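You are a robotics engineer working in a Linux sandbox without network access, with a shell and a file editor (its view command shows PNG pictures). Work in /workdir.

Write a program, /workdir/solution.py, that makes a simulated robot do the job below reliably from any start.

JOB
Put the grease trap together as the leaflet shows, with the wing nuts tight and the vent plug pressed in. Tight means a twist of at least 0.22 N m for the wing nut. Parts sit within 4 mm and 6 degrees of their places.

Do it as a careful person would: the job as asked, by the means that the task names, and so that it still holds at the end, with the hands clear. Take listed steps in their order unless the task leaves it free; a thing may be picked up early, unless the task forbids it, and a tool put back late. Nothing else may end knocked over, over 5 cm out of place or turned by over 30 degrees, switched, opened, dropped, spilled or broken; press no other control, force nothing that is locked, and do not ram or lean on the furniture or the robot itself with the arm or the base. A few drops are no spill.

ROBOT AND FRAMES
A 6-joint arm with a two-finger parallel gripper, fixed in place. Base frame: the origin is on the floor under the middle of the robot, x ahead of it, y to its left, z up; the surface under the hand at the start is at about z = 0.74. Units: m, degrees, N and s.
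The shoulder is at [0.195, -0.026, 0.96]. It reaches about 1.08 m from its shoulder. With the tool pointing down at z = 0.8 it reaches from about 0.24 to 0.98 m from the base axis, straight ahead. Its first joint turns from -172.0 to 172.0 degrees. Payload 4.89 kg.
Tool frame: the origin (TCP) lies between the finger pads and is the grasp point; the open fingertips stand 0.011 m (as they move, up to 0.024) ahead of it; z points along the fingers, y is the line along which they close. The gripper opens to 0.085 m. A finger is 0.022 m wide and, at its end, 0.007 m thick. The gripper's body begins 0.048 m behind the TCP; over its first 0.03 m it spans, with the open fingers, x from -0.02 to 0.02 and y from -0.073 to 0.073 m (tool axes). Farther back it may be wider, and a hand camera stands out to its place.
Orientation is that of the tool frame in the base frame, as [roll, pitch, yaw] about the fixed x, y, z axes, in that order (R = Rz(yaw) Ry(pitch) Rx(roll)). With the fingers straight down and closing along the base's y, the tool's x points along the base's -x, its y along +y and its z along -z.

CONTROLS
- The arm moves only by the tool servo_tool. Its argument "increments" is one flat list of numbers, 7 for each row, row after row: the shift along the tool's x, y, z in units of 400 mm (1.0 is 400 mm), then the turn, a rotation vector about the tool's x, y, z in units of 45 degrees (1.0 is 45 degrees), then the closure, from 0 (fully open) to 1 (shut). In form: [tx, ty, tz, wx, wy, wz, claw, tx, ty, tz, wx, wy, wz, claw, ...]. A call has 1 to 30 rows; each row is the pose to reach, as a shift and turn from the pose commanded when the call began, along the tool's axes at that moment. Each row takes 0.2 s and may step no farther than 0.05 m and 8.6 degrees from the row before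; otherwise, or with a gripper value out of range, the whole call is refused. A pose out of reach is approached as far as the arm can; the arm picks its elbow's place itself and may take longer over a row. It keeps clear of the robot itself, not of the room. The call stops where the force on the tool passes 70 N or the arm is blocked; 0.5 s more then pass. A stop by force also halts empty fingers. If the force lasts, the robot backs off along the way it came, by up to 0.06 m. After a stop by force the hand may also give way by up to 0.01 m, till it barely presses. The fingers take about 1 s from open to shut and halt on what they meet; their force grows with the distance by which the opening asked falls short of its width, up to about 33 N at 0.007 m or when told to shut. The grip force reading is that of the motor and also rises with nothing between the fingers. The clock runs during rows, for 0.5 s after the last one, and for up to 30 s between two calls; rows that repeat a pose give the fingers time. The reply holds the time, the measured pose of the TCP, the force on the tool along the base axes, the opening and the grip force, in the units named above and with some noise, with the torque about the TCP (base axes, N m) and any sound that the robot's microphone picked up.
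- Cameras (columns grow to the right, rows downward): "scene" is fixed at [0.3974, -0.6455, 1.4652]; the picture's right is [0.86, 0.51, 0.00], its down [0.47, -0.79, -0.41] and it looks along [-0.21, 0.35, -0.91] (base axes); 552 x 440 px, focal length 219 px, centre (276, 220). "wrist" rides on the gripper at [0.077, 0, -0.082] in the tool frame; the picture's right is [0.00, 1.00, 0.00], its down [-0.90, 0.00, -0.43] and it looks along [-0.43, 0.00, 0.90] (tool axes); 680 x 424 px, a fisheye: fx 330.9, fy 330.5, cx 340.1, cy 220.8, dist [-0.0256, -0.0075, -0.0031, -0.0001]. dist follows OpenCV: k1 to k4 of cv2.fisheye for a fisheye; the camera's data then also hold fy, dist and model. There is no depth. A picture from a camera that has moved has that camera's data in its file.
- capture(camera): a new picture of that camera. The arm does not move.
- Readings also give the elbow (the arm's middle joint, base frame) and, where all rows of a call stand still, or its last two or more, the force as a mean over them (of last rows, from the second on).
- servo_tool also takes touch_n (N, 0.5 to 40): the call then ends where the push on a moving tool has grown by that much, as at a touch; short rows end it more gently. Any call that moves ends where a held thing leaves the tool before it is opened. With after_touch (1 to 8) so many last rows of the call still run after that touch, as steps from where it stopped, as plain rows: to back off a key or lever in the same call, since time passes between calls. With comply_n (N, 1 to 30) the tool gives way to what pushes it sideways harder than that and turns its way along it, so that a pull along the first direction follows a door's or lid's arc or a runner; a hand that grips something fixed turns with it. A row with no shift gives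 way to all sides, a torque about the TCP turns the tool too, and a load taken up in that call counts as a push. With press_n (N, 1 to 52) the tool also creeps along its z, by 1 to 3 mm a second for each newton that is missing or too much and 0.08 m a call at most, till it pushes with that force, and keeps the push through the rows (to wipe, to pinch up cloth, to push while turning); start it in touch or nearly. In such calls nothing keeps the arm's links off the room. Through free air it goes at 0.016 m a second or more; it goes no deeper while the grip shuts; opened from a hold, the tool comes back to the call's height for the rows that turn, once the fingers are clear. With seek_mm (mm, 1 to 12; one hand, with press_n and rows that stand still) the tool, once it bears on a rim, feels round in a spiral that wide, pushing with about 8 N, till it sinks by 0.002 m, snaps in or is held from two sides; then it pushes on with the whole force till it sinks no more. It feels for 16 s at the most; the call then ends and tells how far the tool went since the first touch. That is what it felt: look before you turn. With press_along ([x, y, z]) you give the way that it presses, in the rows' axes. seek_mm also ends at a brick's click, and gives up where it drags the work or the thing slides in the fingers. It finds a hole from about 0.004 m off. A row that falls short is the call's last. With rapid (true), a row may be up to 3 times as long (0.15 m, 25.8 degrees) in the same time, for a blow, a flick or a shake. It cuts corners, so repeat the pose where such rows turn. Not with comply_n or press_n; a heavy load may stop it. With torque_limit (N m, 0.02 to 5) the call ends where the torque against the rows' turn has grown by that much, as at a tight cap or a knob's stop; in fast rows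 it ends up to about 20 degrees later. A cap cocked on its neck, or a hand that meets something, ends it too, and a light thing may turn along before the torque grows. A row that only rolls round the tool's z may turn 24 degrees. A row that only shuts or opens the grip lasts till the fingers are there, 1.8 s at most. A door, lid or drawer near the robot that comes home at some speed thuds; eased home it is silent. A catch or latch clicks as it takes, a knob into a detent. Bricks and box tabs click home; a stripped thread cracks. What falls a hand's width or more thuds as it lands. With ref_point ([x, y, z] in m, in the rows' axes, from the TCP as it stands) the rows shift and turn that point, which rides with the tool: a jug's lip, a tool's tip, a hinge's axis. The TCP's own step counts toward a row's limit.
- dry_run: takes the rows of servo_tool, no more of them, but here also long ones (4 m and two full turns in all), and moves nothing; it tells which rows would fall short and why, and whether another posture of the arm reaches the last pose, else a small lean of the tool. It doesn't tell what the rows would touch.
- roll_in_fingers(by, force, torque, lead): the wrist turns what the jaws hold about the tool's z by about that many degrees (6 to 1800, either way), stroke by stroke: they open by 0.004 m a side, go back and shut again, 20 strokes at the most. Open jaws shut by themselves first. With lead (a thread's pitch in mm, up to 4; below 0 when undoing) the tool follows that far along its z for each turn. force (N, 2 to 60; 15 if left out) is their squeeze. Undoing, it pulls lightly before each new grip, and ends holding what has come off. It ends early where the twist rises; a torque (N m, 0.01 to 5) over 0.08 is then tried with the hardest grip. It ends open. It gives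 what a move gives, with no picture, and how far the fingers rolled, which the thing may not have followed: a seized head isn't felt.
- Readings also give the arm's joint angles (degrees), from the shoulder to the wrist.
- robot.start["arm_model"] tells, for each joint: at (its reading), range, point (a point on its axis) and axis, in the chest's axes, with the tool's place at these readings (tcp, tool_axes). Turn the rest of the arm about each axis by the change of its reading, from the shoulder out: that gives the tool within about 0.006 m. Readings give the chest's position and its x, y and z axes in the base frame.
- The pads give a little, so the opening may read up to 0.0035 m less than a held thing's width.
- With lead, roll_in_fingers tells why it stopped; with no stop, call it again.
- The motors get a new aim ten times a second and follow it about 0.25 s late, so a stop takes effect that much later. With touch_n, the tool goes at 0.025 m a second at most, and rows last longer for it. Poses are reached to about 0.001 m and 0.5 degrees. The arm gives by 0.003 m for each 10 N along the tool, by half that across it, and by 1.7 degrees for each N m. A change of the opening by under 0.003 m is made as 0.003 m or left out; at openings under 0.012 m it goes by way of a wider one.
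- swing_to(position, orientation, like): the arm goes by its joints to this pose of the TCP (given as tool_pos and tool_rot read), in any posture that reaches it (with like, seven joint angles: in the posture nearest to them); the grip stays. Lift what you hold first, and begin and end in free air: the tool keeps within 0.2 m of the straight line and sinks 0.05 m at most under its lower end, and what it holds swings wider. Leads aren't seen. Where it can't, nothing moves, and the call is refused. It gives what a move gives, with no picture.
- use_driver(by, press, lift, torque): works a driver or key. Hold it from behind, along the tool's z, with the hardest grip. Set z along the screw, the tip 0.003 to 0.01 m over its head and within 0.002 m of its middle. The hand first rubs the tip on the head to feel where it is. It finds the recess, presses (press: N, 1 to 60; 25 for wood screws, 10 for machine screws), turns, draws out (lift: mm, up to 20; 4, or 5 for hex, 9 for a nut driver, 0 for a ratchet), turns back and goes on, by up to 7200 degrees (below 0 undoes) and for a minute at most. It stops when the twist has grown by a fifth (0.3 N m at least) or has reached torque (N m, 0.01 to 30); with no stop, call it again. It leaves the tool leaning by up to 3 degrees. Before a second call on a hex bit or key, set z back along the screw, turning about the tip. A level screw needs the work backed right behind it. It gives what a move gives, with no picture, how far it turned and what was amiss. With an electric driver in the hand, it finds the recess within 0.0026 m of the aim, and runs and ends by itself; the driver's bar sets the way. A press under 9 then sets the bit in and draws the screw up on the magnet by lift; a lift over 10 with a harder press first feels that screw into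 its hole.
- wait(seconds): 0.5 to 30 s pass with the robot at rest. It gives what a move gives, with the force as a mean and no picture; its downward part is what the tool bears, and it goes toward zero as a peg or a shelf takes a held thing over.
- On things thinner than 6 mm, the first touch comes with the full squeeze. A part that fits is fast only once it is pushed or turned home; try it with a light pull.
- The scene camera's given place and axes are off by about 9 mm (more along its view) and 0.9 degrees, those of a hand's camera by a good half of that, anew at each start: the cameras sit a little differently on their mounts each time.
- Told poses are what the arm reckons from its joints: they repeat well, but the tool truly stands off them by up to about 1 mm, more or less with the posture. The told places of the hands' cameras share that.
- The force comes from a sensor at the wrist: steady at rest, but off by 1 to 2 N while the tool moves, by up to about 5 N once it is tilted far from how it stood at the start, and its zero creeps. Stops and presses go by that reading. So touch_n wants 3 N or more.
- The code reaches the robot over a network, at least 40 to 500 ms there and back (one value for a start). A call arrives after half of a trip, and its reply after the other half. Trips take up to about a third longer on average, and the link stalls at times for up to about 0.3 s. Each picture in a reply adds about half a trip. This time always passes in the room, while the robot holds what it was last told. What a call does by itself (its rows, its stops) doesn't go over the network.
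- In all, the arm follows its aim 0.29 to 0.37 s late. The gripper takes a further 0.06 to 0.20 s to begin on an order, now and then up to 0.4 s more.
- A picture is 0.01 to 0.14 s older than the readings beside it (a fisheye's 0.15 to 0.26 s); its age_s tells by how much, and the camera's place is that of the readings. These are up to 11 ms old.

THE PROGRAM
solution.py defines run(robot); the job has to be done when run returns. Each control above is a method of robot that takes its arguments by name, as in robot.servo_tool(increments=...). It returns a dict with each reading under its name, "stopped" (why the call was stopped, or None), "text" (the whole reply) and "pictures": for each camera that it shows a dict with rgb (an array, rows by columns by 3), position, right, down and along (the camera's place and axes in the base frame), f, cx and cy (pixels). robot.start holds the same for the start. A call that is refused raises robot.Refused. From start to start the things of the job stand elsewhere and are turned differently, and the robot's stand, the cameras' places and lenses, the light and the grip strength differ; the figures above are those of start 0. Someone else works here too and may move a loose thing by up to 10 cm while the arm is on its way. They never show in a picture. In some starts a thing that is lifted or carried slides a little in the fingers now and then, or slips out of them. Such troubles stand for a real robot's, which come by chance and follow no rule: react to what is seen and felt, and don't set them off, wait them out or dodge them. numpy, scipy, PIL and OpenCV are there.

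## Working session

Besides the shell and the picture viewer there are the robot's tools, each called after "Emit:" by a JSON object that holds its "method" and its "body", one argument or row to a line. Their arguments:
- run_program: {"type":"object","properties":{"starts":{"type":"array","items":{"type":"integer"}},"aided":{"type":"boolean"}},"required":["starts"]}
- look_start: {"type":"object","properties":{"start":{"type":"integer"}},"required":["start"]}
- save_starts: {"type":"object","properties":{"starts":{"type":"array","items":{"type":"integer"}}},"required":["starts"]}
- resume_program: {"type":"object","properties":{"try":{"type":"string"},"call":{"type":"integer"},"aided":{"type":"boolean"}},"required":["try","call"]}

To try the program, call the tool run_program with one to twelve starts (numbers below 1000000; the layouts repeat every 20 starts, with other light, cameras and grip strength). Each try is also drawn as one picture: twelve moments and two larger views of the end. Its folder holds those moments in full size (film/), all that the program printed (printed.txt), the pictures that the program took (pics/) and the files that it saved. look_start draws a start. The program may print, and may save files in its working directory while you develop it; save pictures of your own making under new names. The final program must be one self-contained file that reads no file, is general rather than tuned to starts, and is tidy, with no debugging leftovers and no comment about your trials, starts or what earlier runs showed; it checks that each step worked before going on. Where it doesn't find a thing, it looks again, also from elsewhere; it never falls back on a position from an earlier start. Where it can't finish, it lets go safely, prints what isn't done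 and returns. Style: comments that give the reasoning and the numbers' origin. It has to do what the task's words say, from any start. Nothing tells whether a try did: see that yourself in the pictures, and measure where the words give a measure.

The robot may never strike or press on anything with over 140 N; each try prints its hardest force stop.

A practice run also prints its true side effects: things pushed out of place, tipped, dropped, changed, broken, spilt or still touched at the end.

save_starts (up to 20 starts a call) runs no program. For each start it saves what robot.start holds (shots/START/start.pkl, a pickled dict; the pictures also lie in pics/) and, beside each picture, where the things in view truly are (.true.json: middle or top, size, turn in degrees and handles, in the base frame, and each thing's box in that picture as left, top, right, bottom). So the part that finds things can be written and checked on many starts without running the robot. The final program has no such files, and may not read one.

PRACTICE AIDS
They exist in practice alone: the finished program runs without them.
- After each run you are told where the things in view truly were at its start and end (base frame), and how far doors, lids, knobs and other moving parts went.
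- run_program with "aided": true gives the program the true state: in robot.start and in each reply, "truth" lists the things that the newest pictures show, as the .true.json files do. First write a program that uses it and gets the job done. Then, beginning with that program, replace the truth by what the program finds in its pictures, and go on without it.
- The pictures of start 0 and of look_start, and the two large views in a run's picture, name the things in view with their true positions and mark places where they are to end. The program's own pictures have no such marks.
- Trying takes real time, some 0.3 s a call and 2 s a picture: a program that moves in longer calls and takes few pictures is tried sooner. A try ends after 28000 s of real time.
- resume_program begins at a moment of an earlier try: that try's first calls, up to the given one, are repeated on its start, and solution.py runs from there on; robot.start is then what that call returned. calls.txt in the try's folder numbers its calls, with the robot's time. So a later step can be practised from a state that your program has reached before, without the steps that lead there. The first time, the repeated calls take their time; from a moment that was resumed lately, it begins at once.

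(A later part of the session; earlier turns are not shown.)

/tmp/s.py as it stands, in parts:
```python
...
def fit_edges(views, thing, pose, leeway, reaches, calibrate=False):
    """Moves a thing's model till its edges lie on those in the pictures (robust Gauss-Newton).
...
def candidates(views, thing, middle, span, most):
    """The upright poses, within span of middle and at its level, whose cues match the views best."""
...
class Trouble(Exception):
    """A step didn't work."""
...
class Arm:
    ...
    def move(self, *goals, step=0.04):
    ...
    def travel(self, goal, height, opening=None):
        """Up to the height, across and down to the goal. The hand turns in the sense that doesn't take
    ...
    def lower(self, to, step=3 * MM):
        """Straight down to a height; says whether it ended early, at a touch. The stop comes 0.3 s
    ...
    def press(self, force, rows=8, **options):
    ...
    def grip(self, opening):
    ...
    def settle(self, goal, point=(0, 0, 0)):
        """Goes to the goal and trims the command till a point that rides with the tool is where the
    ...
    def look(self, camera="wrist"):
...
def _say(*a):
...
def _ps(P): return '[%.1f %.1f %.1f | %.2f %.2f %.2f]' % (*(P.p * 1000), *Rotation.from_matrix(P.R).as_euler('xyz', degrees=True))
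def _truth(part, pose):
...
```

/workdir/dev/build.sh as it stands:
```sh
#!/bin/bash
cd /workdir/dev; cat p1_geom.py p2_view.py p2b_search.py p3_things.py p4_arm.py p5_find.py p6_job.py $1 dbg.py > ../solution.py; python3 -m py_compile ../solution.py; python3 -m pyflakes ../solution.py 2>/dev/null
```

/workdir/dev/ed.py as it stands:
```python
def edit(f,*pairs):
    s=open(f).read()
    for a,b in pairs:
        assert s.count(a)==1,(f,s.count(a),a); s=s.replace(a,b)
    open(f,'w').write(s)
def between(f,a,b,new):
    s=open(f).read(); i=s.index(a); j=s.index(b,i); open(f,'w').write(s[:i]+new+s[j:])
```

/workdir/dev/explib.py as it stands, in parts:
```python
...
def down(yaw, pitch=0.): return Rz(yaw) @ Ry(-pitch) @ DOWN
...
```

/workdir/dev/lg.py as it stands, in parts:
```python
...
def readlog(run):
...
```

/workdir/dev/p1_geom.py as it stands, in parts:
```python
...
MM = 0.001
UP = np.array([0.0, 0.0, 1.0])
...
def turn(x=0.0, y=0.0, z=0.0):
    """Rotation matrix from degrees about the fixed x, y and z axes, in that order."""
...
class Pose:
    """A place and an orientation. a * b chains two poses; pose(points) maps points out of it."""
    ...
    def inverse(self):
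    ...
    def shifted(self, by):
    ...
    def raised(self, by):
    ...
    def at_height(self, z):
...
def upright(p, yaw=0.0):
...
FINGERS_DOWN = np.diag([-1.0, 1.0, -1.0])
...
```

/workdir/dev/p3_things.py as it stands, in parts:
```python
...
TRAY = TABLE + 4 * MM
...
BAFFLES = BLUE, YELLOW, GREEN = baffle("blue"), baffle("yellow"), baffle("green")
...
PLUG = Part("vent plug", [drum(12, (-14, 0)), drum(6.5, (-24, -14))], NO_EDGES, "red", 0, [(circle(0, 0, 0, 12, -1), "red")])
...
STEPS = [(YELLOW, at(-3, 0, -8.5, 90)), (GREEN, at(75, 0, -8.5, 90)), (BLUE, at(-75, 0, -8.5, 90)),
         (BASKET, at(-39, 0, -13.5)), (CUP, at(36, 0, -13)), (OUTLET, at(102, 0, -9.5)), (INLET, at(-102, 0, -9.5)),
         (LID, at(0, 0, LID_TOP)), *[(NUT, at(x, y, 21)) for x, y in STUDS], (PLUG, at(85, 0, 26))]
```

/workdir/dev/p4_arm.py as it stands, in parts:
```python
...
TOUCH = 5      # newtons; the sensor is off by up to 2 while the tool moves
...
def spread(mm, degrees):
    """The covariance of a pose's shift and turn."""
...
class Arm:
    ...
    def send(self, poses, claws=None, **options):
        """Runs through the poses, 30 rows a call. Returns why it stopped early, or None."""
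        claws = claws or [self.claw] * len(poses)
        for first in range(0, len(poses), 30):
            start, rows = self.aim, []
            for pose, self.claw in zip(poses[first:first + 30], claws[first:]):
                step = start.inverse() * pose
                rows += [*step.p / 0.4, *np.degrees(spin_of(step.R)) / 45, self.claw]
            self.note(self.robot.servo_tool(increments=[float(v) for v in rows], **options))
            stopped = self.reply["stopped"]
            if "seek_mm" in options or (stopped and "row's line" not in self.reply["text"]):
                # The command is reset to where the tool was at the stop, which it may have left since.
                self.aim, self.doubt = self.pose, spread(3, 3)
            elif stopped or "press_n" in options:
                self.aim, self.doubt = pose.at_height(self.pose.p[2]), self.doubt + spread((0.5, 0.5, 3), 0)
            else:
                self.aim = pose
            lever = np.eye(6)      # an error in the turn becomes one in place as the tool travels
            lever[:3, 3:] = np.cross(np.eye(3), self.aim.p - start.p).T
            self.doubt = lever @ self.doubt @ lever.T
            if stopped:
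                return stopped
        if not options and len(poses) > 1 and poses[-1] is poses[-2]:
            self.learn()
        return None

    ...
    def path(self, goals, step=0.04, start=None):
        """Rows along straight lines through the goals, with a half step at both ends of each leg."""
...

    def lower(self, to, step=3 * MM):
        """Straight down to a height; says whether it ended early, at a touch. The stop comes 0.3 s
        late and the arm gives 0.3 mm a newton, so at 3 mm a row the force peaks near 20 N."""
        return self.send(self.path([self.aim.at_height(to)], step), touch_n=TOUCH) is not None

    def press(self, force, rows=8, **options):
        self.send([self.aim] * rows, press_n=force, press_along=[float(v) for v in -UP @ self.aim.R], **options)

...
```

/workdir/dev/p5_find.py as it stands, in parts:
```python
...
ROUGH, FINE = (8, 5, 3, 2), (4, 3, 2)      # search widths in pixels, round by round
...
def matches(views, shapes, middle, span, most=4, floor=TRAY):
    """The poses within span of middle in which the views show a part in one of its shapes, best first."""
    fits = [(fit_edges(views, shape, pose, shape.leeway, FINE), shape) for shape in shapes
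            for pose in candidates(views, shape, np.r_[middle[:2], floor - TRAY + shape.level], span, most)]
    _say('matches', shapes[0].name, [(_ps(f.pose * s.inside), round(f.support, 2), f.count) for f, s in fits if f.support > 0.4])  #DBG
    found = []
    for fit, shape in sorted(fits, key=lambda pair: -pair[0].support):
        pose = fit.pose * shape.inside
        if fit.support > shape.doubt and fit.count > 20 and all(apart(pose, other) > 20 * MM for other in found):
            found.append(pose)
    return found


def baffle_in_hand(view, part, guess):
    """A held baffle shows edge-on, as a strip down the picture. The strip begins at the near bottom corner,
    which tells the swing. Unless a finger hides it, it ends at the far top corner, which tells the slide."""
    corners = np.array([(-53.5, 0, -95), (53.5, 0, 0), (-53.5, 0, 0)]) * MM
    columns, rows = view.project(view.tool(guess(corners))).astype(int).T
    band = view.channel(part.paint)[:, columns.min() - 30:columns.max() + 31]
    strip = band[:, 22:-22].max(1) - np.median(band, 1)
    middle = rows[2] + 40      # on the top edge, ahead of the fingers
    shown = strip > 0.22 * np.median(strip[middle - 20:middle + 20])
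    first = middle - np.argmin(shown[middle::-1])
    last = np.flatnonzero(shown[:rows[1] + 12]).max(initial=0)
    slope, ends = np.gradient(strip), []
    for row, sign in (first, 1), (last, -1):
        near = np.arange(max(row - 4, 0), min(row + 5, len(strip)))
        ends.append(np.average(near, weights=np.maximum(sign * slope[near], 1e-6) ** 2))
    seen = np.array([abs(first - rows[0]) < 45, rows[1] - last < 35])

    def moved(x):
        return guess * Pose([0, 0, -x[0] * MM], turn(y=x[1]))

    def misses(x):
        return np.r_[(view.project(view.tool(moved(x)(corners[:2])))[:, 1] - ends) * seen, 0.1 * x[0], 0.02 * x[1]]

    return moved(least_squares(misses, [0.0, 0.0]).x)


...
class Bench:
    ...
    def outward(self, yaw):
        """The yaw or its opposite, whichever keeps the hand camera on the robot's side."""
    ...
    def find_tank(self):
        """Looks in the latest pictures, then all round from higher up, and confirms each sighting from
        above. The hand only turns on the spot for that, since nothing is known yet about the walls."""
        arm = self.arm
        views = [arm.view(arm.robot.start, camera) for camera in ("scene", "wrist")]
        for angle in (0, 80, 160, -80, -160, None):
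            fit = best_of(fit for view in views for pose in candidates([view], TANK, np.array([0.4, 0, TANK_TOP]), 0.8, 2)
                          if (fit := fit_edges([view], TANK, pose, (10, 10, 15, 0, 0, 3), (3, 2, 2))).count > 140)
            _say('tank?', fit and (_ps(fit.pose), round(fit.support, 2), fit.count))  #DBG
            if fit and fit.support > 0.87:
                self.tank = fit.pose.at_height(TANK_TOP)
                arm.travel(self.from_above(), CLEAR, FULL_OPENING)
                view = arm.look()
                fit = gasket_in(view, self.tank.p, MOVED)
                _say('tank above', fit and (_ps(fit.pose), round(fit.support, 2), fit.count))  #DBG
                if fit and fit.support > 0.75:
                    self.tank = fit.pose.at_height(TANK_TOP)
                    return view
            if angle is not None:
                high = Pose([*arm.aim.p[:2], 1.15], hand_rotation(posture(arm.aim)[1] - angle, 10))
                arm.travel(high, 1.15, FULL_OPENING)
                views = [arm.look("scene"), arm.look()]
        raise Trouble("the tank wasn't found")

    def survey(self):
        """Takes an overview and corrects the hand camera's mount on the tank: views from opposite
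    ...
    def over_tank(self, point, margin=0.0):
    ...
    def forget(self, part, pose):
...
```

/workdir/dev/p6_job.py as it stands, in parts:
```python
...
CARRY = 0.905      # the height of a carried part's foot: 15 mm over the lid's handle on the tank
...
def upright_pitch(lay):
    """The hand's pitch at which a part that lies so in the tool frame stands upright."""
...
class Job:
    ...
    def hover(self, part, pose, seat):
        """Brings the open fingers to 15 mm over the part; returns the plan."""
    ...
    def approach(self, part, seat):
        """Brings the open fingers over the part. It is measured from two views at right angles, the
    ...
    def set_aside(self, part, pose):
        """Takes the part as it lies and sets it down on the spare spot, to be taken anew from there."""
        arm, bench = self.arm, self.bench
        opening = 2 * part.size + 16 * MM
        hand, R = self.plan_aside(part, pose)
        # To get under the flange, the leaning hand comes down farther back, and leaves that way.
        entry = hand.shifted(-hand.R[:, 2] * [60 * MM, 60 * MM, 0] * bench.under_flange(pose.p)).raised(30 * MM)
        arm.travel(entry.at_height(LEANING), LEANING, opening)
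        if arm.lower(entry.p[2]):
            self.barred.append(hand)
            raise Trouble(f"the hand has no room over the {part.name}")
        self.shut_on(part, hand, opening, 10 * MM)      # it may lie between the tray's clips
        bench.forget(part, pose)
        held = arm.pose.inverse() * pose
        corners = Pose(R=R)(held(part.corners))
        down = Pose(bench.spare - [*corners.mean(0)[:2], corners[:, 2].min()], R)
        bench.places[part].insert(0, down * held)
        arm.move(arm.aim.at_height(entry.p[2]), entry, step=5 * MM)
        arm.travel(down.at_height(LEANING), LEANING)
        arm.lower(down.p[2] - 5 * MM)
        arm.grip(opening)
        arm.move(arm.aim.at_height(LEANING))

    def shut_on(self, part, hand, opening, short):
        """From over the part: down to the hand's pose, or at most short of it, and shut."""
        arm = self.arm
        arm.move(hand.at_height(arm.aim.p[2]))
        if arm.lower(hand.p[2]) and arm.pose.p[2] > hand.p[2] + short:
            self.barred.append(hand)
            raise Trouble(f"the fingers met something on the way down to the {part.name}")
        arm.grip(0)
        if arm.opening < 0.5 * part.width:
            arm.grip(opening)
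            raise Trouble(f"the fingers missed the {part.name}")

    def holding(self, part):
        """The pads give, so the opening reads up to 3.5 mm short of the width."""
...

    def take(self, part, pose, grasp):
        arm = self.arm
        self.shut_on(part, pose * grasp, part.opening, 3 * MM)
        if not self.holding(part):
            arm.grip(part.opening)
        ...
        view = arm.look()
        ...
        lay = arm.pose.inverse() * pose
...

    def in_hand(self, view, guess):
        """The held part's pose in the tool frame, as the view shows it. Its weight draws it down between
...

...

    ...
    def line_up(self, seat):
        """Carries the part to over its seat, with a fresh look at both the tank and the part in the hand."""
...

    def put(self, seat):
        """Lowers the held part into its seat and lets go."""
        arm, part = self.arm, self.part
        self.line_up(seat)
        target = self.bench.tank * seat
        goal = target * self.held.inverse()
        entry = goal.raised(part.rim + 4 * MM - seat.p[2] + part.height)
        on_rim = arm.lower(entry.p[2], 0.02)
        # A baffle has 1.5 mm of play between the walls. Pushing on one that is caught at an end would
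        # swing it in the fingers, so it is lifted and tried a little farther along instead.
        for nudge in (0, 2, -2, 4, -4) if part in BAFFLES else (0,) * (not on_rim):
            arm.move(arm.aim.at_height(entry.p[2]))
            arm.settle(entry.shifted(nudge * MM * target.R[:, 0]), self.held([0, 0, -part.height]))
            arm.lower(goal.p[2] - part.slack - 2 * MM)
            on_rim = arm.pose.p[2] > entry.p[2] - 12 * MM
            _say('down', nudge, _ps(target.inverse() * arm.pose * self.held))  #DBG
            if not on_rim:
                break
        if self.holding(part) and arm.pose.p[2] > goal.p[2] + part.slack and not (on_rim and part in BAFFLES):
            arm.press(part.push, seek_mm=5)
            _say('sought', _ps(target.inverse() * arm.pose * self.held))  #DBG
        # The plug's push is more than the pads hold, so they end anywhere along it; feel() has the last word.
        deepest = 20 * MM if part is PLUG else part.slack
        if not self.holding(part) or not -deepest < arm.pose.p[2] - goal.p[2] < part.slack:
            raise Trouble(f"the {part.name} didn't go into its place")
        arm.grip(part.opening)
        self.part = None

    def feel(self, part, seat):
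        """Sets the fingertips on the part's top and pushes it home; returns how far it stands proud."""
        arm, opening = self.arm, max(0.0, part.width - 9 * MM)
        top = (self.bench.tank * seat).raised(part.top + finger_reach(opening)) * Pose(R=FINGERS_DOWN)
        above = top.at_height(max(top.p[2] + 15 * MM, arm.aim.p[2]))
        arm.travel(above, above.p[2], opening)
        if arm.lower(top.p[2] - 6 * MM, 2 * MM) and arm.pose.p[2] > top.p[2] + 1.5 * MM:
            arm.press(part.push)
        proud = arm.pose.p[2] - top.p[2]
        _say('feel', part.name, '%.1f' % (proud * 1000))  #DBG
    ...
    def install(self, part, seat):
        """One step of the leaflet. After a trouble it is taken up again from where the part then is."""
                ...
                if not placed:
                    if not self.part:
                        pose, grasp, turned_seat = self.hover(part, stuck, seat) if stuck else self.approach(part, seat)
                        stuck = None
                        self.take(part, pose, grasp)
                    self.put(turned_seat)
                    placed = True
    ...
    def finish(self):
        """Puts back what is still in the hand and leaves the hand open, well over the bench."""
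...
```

View /workdir/v/a.png

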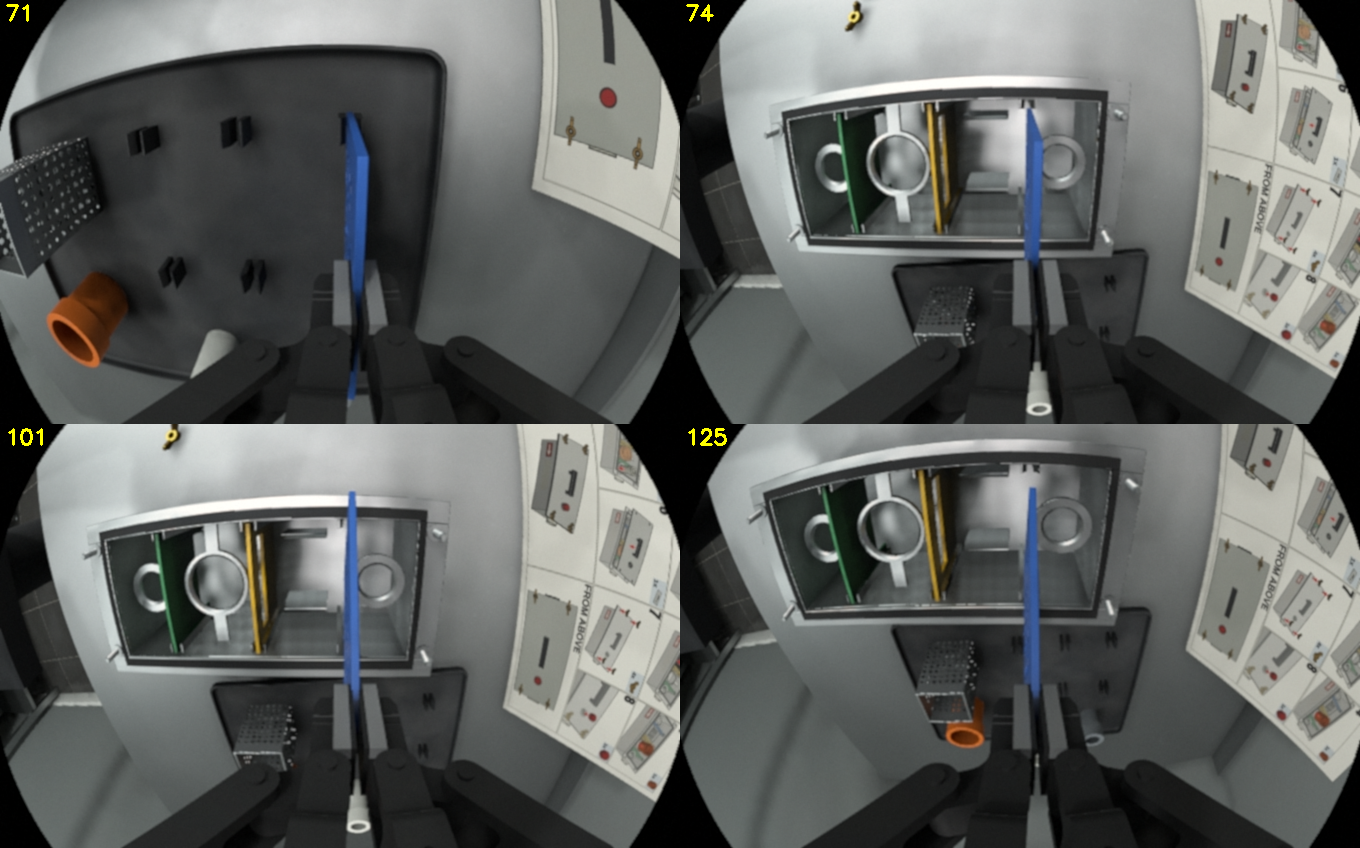

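```bash
cd /workdir/dev; cat > e8.py <<'EOF'
from ed import *
edit('p5_find.py',
('''    """A held baffle shows edge-on, as a strip down the picture. The strip begins at the near bottom corner,
    which tells the swing. Unless a finger hides it, it ends at the far top corner, which tells the slide."""''',
'''    """A held baffle shows edge-on, as a strip down the picture from the near bottom corner to the far top one.
    Their rows tell its slide and its swing. If a finger hides the far one, it is taken to hang straight."""'''),
('0.1 * x[0], 0.02 * x[1]]', '0.01 * x[0], 0.5 * x[1]]'))
between('p6_job.py', '    def take(self', '    def in_hand(self', '''    def check_hold(self):
        if not self.holding(self.part):
            raise Trouble(f"the {self.part.name} slipped out")

    def take(self, part, pose, grasp):
        arm = self.arm
        self.shut_on(part, pose * grasp, part.opening, 3 * MM)
        if not self.holding(part):
            arm.grip(part.opening)
            raise Trouble(f"the {part.name} sits badly between the fingers")
        self.part, self.turned = part, 0.0
        if not self.bench.over_tank(pose.p):
            self.origin = pose
        self.bench.forget(part, pose)
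        self.lift(pose, arm.look())

    def lift(self, pose, view):
        """Notes how the part that was gripped at the pose lies in the hand, and draws it gently out of its holder."""
        arm = self.arm
        # The pads centre the part and square it up; only in their own plane does it stay as it lay.
        lay = arm.pose.inverse() * pose
        self.held = Pose(lay.p * [1, 0, 1], turn(y=upright_pitch(lay)) @ FINGERS_DOWN)
        self.match = 0.0
        self.bias = self.in_hand(view, self.held).inverse() * self.held
        _say('gripped', _ps(self.bias), round(self.match, 2)); _truth(self.part, arm.pose * self.held)  #DBG
        arm.move(arm.aim.raised(20 * MM), step=5 * MM)

    def regrip(self, grasp):
        """Squares up a baffle that may have slid or swung: it is stood on the tray, midway between two pairs
        of clips, and gripped anew. It stays between the fingers all the while, so it can't fall over."""
        arm, foot = self.arm, -UP * self.part.height
        spot = upright(self.origin([0, 30 * MM, 0]), self.bench.outward(self.origin.yaw))
        hand = spot * grasp
        arm.travel(hand.raised(50 * MM), CARRY + 0.15)
        arm.lower(hand.p[2] - 10 * MM)
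        self.check_hold()
        arm.press(15)      # enough to turn it between the pads till its whole foot bears
        _say('stood', _ps(hand.inverse() * arm.pose))  #DBG
        arm.grip(9 * MM)
        arm.lower(hand.p[2])
        arm.grip(0)
        self.check_hold()
        view = arm.look()
        seen = view.tool * baffle_in_hand(view, self.part, view.tool.inverse() * spot, standing=True)
        self.lift(seen, view)

''')
edit('p6_job.py', ('''        arm, foot = self.arm, -UP * self.part.height
''', '''        arm = self.arm
'''))
edit('p5_find.py',
('def baffle_in_hand(view, part, guess):', 'def baffle_in_hand(view, part, guess, standing=False):'),
('''it is taken to hang straight."""''', '''it is taken to hang straight.
    One that stands on the tray can only be off along its length."""'''),
('''        return guess * Pose([0, 0, -x[0] * MM], turn(y=x[1]))''', '''        return guess * (Pose([x[0] * MM, 0, 0]) if standing else Pose([0, 0, -x[0] * MM], turn(y=x[1])))'''))
between('p6_job.py', '    def put(self', '    def feel(self', '''    def put(self, seat):
        """Lowers the held part into its seat and lets go."""
        arm, part, gripped = self.arm, self.part, self.held
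        self.line_up(seat)
        self.check_hold()
        slide = gripped.inverse() * self.held
        if part in BAFFLES and (abs(slide.p[2]) > 10 * MM or slide.tilt > 2):      # half of its hold is gone by then
            raise Trouble(f"the {part.name} has slid in the fingers")
        target = self.bench.tank * seat
        goal = target * self.held.inverse()
        entry = goal.raised(part.rim + 4 * MM - seat.p[2] + part.height)
        on_rim = arm.lower(entry.p[2], 0.02)
        # A baffle has 1.5 mm of play between the walls. Pushing on one that is caught at an end would
        # swing it in the fingers, so it is lifted and tried a little farther along instead.
        for nudge in [] if on_rim else [0, 2, -2] if part in BAFFLES else [0]:
            self.check_hold()
            arm.move(arm.aim.at_height(entry.p[2]))
            arm.settle(entry.shifted(nudge * MM * target.R[:, 0]), self.held([0, 0, -part.height]))
            arm.lower(goal.p[2] - part.slack - 2 * MM)
            on_rim = arm.pose.p[2] > entry.p[2] - 12 * MM
            _say('down', nudge, _ps(target.inverse() * arm.pose * self.held))  #DBG
            if not on_rim:
                break
        self.check_hold()
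        if arm.pose.p[2] > goal.p[2] + part.slack and not (on_rim and part in BAFFLES):
            arm.press(part.push, seek_mm=5)
            _say('sought', _ps(target.inverse() * arm.pose * self.held))  #DBG
        # The plug's push is more than the pads hold, so they end anywhere along it; feel() has the last word.
        deepest = 20 * MM if part is PLUG else part.slack
        if not self.holding(part) or not -deepest < arm.pose.p[2] - goal.p[2] < part.slack:
            raise Trouble(f"the {part.name} didn't go into its place")
        arm.grip(part.opening)
        self.part = None

''')
edit('p6_job.py',
('''        if arm.lower(top.p[2] - 6 * MM, 2 * MM) and arm.pose.p[2] > top.p[2] + 1.5 * MM:
            arm.press(part.push)''', '''        arm.lower(top.p[2] - 6 * MM, 2 * MM)
        if 1.5 * MM < arm.pose.p[2] - top.p[2] < 25 * MM:      # any higher, it hasn't entered its seat
            arm.press(part.push)'''),
('''                    if not self.part:
                        pose, grasp, turned_seat = self.hover(part, stuck, seat) if stuck else self.approach(part, seat)
                        stuck = None
                        self.take(part, pose, grasp)
''', '''                    again = self.part or stuck
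                    if not self.part:
                        pose, grasp, turned_seat = self.hover(part, stuck, seat) if stuck else self.approach(part, seat)
                        stuck = None
                        self.take(part, pose, grasp)
                    if again and part in BAFFLES:
                        self.regrip(grasp)
'''))
EOF
python e8.py && ./build.sh; python cl.py 017_start66 594 720 | grep -vE "# (plan|   truth|follow|  in hand)" | cut -c1-230 | head -70
```

```text
594# DROP vent plug (way 0.5236368510135195) [117.5 119.2 76.0 | 0.01 0.01 9.74]
594# TROUBLE the arm was stopped: the held thing left the tool
598# matches vent plug [([492.8 668.9 767.6 | 0.00 0.00 0.00] (0.62) 91) ([497.9 674.4 768.2 | 0.00 0.00 0.00] (0.53) 88) ([502.5 678.9 756.7 | 63.44 -0.07 136.15] (0.94) 106) ([495.8 672.5 757.4 | 59.84 0.03 -49.08] (0.54) 90) ([
600# matches vent plug [([495.3 671.6 762.3 | 0.00 0.00 0.00] (0.47) 186) ([502.7 679.3 756.2 | 61.35 -0.03 136.36] (0.88) 211) ([495.7 671.6 758.9 | 56.46 -0.56 -39.89] (0.46) 185) ([502.7 679.5 749.7 | 102.35 0.23 137.49] (0.72)
600# aside cost 7.6  [502.7 679.3 756.2 | 61.35 -0.03 136.36] [505.5 682.2 771.2 | 180.00 -20.00 -133.64] [0.0 0.0 0.0 | 180.00 30.00 180.00] tilt after 11
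602 r30 {touch_n: 5} p[0.4729 0.6466 0.912] [-179.8 -20.2 -133.7] F[-0.5 1.3 -0.5] M0.05 w0.0408 
603 r30 {touch_n: 5} p[0.4723 0.6473 0.8465] [-179.4 -19.9 -133.8] F[-1.1 1.3 -0.7] M0.07 w0.0408 @25 TOUCH
603# TROUBLE the hand has no room over the vent plug
606# matches vent plug [([494.6 668.6 768.2 | 0.00 0.00 0.00] (0.52) 96) ([498.0 674.4 768.9 | 0.00 0.00 0.00] (0.48) 96) ([502.3 679.2 756.4 | 62.56 0.12 136.11] (0.92) 107) ([496.4 671.8 757.3 | 62.31 0.24 -33.77] (0.6) 89) ([50
608# matches vent plug [([502.2 678.9 757.3 | 60.32 -0.01 136.28] (0.95) 207) ([496.2 672.0 756.1 | 59.42 -0.07 -35.81] (0.42) 186) ([503.6 677.6 752.8 | 99.30 0.75 119.76] (0.61) 202) ([496.5 673.8 741.9 | 176.69 0.15 -150.84] (0
608# aside cost 37.5  [502.2 678.9 757.3 | 60.32 -0.01 136.28] [505.0 681.8 772.3 | -180.00 -20.00 -133.72] [0.0 0.0 0.0 | 180.00 30.00 180.00] tilt after 10
610 r30 {touch_n: 5} p[0.4728 0.647 0.9116] [-179.9 -20.1 -133.7] F[-0.7 1.1 -0.3] M0.07 w0.04 
611 r30 {touch_n: 5} p[0.4721 0.6479 0.8454] [-179.7 -20.0 -133.8] F[-0.8 1.8 -0.8] M0.07 w0.04 @25 TOUCH
611# TROUBLE the hand has no room over the vent plug
614# matches vent plug [([494.6 668.6 767.7 | 0.00 0.00 0.00] (0.53) 96) ([502.4 679.2 756.3 | 62.12 0.10 136.09] (0.93) 107) ([496.4 671.6 757.1 | 61.12 0.17 -31.22] (0.59) 88) ([502.3 679.5 754.6 | 72.93 -0.29 137.76] (0.91) 107
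616# matches vent plug [([502.2 678.7 757.4 | 59.69 0.01 136.44] (0.96) 207) ([496.1 671.6 756.4 | 59.87 -0.01 -34.23] (0.41) 185) ([504.0 677.5 752.4 | 98.52 0.66 120.02] (0.58) 202) ([495.7 670.3 746.9 | -171.10 0.77 151.27] (0.
616# aside cost 67.4  [502.2 678.7 757.4 | 59.69 0.01 136.44] [505.0 681.7 772.3 | -180.00 -20.00 -133.56] [0.0 0.0 0.0 | 180.00 30.00 180.00] tilt after 10
618 r30 {touch_n: 5} p[0.473 0.6471 0.9119] [179.9 -20.0 -133.4] F[-0.7 1.4 -0.3] M0.08 w0.0408 
619 r30 {touch_n: 5} p[0.4724 0.6481 0.8468] [180.0 -19.9 -133.5] F[-1.3 1.5 -0.8] M0.07 w0.0408 @24 TOUCH
619# TROUBLE the hand has no room over the vent plug
622# matches vent plug [([494.6 668.4 768.1 | 0.00 0.00 0.00] (0.53) 96) ([502.5 679.0 756.5 | 61.83 0.09 136.07] (0.91) 107) ([496.4 671.3 757.4 | 61.50 0.24 -32.49] (0.6) 89) ([502.5 679.3 754.6 | 73.51 -0.30 137.61] (0.92) 107)
624# matches vent plug [([502.3 678.6 757.3 | 59.61 0.01 136.24] (0.95) 207) ([496.1 671.6 755.9 | 61.42 0.18 -35.93] (0.43) 187) ([504.0 677.5 752.5 | 98.39 0.63 120.39] (0.58) 202) ([494.9 671.4 748.2 | -174.16 -0.21 47.19] (0.5
624# aside cost 84.4 any [502.3 678.6 757.3 | 59.61 0.01 136.24] [491.1 675.3 767.8 | 180.00 20.00 135.00] [0.0 0.0 0.0 | 180.00 20.00 90.00] tilt after 60
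626 r30 {touch_n: 5} p[0.4911 0.6755 0.9121] [179.8 20.0 135.0] F[1.0 1.6 -0.7] M0.0 w0.0408 
627 r30 {touch_n: 5} p[0.4912 0.6758 0.8226] [179.8 20.0 135.1] F[0.8 1.3 -1.1] M0.0 w0.0408 
628 r9 {touch_n: 5} p[0.4916 0.6754 0.7979] [179.8 20.0 135.0] F[0.7 1.5 -1.0] M-0.02 w0.0408 
630 r12 {touch_n: 5} p[0.4916 0.6754 0.7675] [179.8 20.0 135.1] F[0.6 1.5 -1.1] M-0.01 w0.0408 
634 r30 {touch_n: 5} p[0.5576 0.2344 0.9116] [-180.0 20.0 89.9] F[0.0 1.4 -0.7] M0.07 w0.0243 
635 r30 {touch_n: 5} p[0.5577 0.2339 0.8223] [-180.0 20.0 89.9] F[-0.3 1.4 -0.1] M0.05 w0.024 
636 r19 {touch_n: 5} p[0.5575 0.2343 0.7703] [-180.0 19.9 89.9] F[-0.1 1.5 -0.7] M0.03 w0.024 @19 TOUCH
641# matches vent plug [([557.5 244.2 768.4 | 0.00 0.00 0.00] (0.55) 94) ([551.2 245.9 759.2 | 54.90 -0.52 -57.03] (0.57) 95) ([567.2 251.9 751.3 | 93.07 0.08 93.56] (0.94) 107) ([554.3 251.4 742.4 | 173.74 -0.18 -126.90] (0.57) 9
643# matches vent plug [([556.5 247.8 766.9 | 0.00 0.00 0.00] (0.51) 188) ([565.6 247.7 763.3 | 47.88 -0.93 85.65] (0.56) 194) ([555.8 248.9 750.9 | 171.93 0.24 -141.76] (0.57) 182)]
643# matches vent plug []
647# matches vent plug []
647# matches vent plug []
651# matches vent plug [([558.1 248.4 768.6 | 0.00 0.00 0.00] (0.62) 192) ([417.1 395.5 770.1 | 0.00 0.00 0.00] (0.48) 83) ([563.1 248.8 759.2 | 53.90 0.43 94.54] (0.59) 179) ([553.5 247.7 758.6 | 67.12 1.07 -86.14] (0.52) 210) ([
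653# matches vent plug [([557.8 244.2 768.5 | 0.00 0.00 0.00] (0.54) 96) ([552.3 243.1 757.7 | 62.44 -0.04 -43.42] (0.52) 96) ([556.8 249.4 760.2 | 59.03 -0.20 15.92] (0.48) 85) ([567.5 251.2 751.5 | 93.26 0.08 93.90] (0.96) 108) 
655# matches vent plug [([556.7 247.8 767.6 | 0.00 0.00 0.00] (0.49) 192) ([566.1 247.8 762.5 | 46.75 -1.01 85.71] (0.58) 192) ([556.1 249.1 750.5 | 172.15 0.43 -138.92] (0.56) 183)]
655# matches vent plug []
659# matches vent plug []
659# matches vent plug []
663# matches vent plug [([557.7 248.0 767.6 | 0.00 0.00 0.00] (0.58) 192) ([416.6 395.5 770.3 | 0.00 0.00 0.00] (0.48) 83) ([563.3 248.4 758.3 | 55.55 0.31 94.42] (0.57) 180) ([552.9 247.4 757.5 | 68.87 1.41 -87.03] (0.56) 210) ([
665# matches vent plug [([557.7 244.2 768.4 | 0.00 0.00 0.00] (0.56) 96) ([564.1 248.3 757.9 | 57.09 -0.29 75.07] (0.55) 92) ([557.2 247.9 757.9 | 58.30 -0.02 -70.33] (0.52) 98) ([556.8 250.1 759.0 | 59.44 -0.01 13.84] (0.42) 86) 
667# matches vent plug [([556.7 247.5 767.0 | 0.00 0.00 0.00] (0.46) 192) ([565.9 247.6 762.6 | 46.72 -1.00 85.77] (0.6) 191) ([556.8 247.2 751.2 | -176.30 0.06 137.88] (0.57) 184)]
667# matches vent plug []
671# matches vent plug []
671# matches vent plug []
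675# matches vent plug [([558.1 248.5 768.4 | 0.00 0.00 0.00] (0.57) 192) ([416.7 395.9 770.2 | 0.00 0.00 0.00] (0.49) 83) ([563.9 249.1 760.3 | 55.24 0.10 96.66] (0.58) 183) ([553.9 247.7 758.9 | 68.16 1.12 -84.68] (0.5) 210) ([5
677# matches vent plug [([557.8 244.1 768.4 | 0.00 0.00 0.00] (0.53) 96) ([552.1 243.3 757.3 | 62.05 -0.03 -43.82] (0.5) 96) ([567.4 251.2 751.0 | 93.12 0.11 92.73] (0.95) 108) ([554.8 249.7 742.5 | 174.38 -0.08 -125.26] (0.59) 96
679# matches vent plug [([556.7 247.8 767.4 | 0.00 0.00 0.00] (0.51) 192) ([566.0 247.7 762.6 | 47.09 -1.08 84.85] (0.58) 191) ([556.2 247.8 758.6 | 62.92 0.06 -79.29] (0.54) 187) ([557.3 248.0 751.4 | -179.74 -0.02 147.07] (0.51)
679# matches vent plug []
683# matches vent plug []
683# matches vent plug []
687# matches vent plug [([558.1 248.7 768.8 | 0.00 0.00 0.00] (0.62) 192) ([417.6 395.4 770.3 | 0.00 0.00 0.00] (0.47) 83) ([562.8 249.1 759.8 | 53.02 0.19 97.53] (0.59) 181) ([553.4 248.1 759.1 | 68.46 1.35 -87.13] (0.56) 210) ([
689# matches vent plug [([557.8 244.3 768.5 | 0.00 0.00 0.00] (0.52) 96) ([552.2 243.6 757.6 | 61.48 -0.01 -44.82] (0.53) 96) ([556.8 249.3 760.1 | 58.83 -0.25 14.97] (0.48) 87) ([567.4 251.3 751.2 | 92.75 0.09 92.83] (0.94) 108) 
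691# matches vent plug [([556.8 247.6 767.1 | 0.00 0.00 0.00] (0.54) 192) ([565.8 247.5 763.3 | 46.26 -1.06 85.56] (0.59) 192) ([556.4 247.6 759.1 | 61.65 0.02 -78.32] (0.53) 187) ([556.1 247.3 751.6 | 174.46 -0.10 -71.94] (0.53) 
691# matches vent plug []
695# matches vent plug []
695# matches vent plug []
699# matches vent plug [([558.6 248.4 770.0 | 0.00 0.00 0.00] (0.59) 192) ([417.5 395.3 770.2 | 0.00 0.00 0.00] (0.47) 83) ([563.9 248.8 760.8 | 55.88 0.06 96.15] (0.56) 186) ([555.7 248.6 761.2 | 55.38 0.01 -92.26] (0.56) 200) ([
701# matches vent plug [([557.8 244.6 768.2 | 0.00 0.00 0.00] (0.51) 96) ([564.1 248.3 757.6 | 62.42 0.16 79.10] (0.54) 94) ([557.2 247.8 758.0 | 58.10 -0.03 -71.04] (0.52) 98) ([567.5 251.2 751.3 | 93.52 0.11 93.17] (0.96) 108) (
703# matches vent plug [([556.9 247.8 766.9 | 0.00 0.00 0.00] (0.51) 192) ([566.3 247.8 762.4 | 48.05 -0.91 85.74] (0.56) 193) ([557.5 248.4 749.9 | 177.18 0.06 142.07] (0.48) 186)]
703# matches vent plug []
707# matches vent plug []
707# matches vent plug []
711# matches vent plug [([558.3 248.5 769.1 | 0.00 0.00 0.00] (0.58) 192) ([417.2 395.5 770.2 | 0.00 0.00 0.00] (0.48) 83) ([563.3 248.8 759.6 | 53.96 0.46 95.20] (0.58) 177) ([553.7 247.6 758.3 | 68.65 1.25 -85.49] (0.5) 210) ([5
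713# matches vent plug [([557.6 244.4 768.4 | 0.00 0.00 0.00] (0.53) 96) ([551.8 243.6 757.3 | 62.17 -0.03 -44.05] (0.5) 96) ([556.4 252.3 760.4 | 55.02 0.59 178.76] (0.54) 106) ([556.9 249.6 759.9 | 59.05 -0.20 16.10] (0.45) 86) 
715# matches vent plug [([556.5 247.7 767.3 | 0.00 0.00 0.00] (0.47) 192) ([565.6 247.6 763.4 | 46.86 -1.08 85.02] (0.57) 192) ([556.1 247.7 759.1 | 63.30 0.07 -79.23] (0.53) 190) ([555.8 249.2 751.3 | 169.91 -0.21 -147.47] (0.57)
715# matches vent plug []
715# TROUBLE the vent plug couldnt be made out from near by
```

```bash
cd /workdir/dev; grep -E "^[0-9]+ capture" /workdir/runs/017_start66/calls.log | awk '$1>594 && $1<720{printf "%s ", $1}'; python lg.py 017_start66 3 0.66 598 600 606 641 643 645
```

```text
598 600 606 608 614 616 622 624 641 643 645 647 649 651 653 655 657 659 661 663 665 667 669 671 673 675 677 679 681 683 685 687 689 691 693 695 697 699 701 703 705 707 709 711 713 715 718 
```

View /workdir/v/a.png

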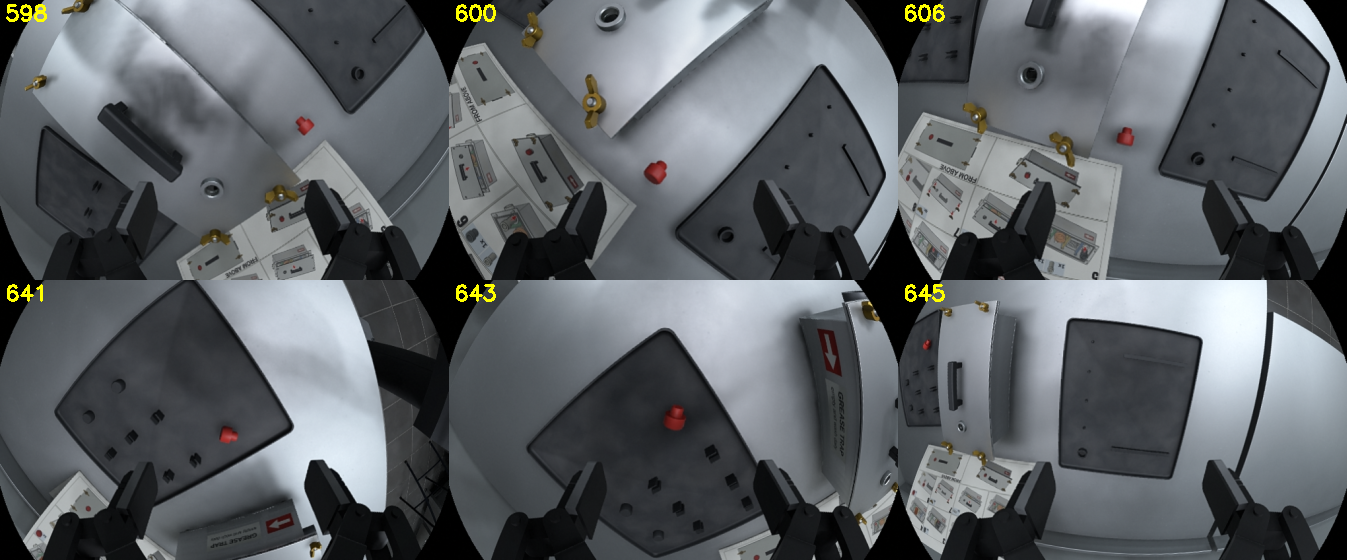

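```bash
cd /workdir/dev; cat > e9.py <<'EOF'
from ed import *
edit('p4_arm.py',
('''                self.aim, self.doubt = pose.at_height(self.pose.p[2]), self.doubt + spread((0.5, 0.5, 3), 0)
''', '''                pose = min(poses, key=lambda row: abs(row.p[2] - self.pose.p[2])) if stopped else pose
                self.aim, self.doubt = pose.at_height(self.pose.p[2]), self.doubt + spread((0.5, 0.5, 3), 0)
'''))
between('p4_arm.py', '    def lower(self', '    def press(self', '''    def descend(self, goal, step=3 * MM):
        """Straight down to the goal; says whether it ended early, at a touch. The stop comes 0.3 s
        late and the arm gives 0.3 mm a newton, so at 3 mm a row the force peaks near 20 N."""
        return self.send(self.path([goal], step, goal.at_height(self.aim.p[2])), touch_n=TOUCH) is not None

    def lower(self, to, step=3 * MM):
        return self.descend(self.aim.at_height(to), step)

''')
edit('p6_job.py',
('        if arm.lower(entry.p[2]):\n', '        if arm.descend(entry):\n'),
('        arm.lower(down.p[2] - 5 * MM)\n', '        arm.descend(down.raised(-5 * MM))\n'),
('        if arm.lower(hand.p[2]) and arm.pose.p[2] > hand.p[2] + short:', '        if arm.descend(hand) and arm.pose.p[2] > hand.p[2] + short:'))
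edit('p5_find.py',
('''    fits = [(fit_edges(views, shape, pose, shape.leeway, FINE), shape) for shape in shapes
            for pose in candidates(views, shape, np.r_[middle[:2], floor - TRAY + shape.level], span, most)]''',
'''    # The contour of what lies on its side isn't level, so two views may blur it where each alone doesn't.
    searches = [(shape, views) for shape in shapes] + [(shape, [view]) for shape in shapes[1:] for view in views[:2 * (len(views) > 1)]]
    fits = [(fit_edges(views, shape, pose, shape.leeway, FINE), shape) for shape, seen in searches
            for pose in candidates(seen, shape, np.r_[middle[:2], floor - TRAY + shape.level], span, most)]'''))
EOF
python e9.py; grep -n "row's line" /workdir/runs/016_start44/calls.log | cut -c1-50 | head -3; python - <<'EOF'
import sys; sys.path.insert(0,'/workdir/dev')
from lg import readlog
log=readlog('016_start44')
import collections
c=collections.Counter()
for n,kw,d in log[1:]:
    if d.get('stopped'): c[(tuple(k for k in kw if k!='increments'), "row's line" in d['text'], d['stopped'].split(':')[1][:60])]+=1
for k,v in c.items(): print(v,k)
EOF
cat > x5.py <<'EOF'

# practice only: baffles that have slid, swung or dropped, to try the recovery
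def run(robot):
    rng = np.random.default_rng(int(abs(robot.start['pictures']['wrist']['rgb'].sum()) % 100000))
    job = Job(robot); arm, bench = job.arm, job.bench
    take, line_up, todo = job.take, job.line_up, []
    def bad_take(part, pose, grasp):
        take(part, pose, grasp)
        if todo and todo[0][0] == 'slide':
            _, slide, swing = todo.pop(); home = arm.aim.raised(-20 * MM)
            arm.lower(home.p[2]); arm.grip(10 * MM); arm.move(home.raised(slide * MM) * Pose([0, 0, 0.017]) * Pose(R=turn(y=swing)) * Pose([0, 0, -0.017])); arm.grip(0); arm.move(arm.aim.raised(20 * MM), step=5 * MM)
            _say('SLID', slide, swing)
    def bad_line_up(seat):
        line_up(seat)
        if todo and todo[0][0] == 'drop':
            _, off = todo.pop(); arm.move(arm.aim.shifted(off * MM * (bench.tank * seat).R[:, 0]).raised(-0.035)); arm.grip(16 * MM); arm.grip(0); _say('DROP', off)
    job.take, job.line_up = bad_take, bad_line_up
    bench.survey()
    for part, seat in STEPS[:3]:
        k = rng.uniform()
        todo[:] = [('drop', rng.choice([-5, -3, 3, 5]))] if k < 0.33 else [('slide', rng.uniform(5, 18), rng.choice([0, 0, 0, 1.5, -1.5, 4, -4]))]
        try:
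            job.install(part, seat); _say('DONE', part.name)
        except Trouble as e:
            _say('TROUBLE!!', part.name, e); break
    job.finish(); arm.look()
EOF
./build.sh x5.py
```

```text
27 (('touch_n',), True, ' the force on the tool changed by as much as was asked; the ')
3 (('press_n', 'press_along', 'seek_mm'), False, ' it sank and bears again, or is held from two sides; the com')
4 (('torque_limit',), False, ' the torque grew by the amount asked; the commanded pose is ')
```

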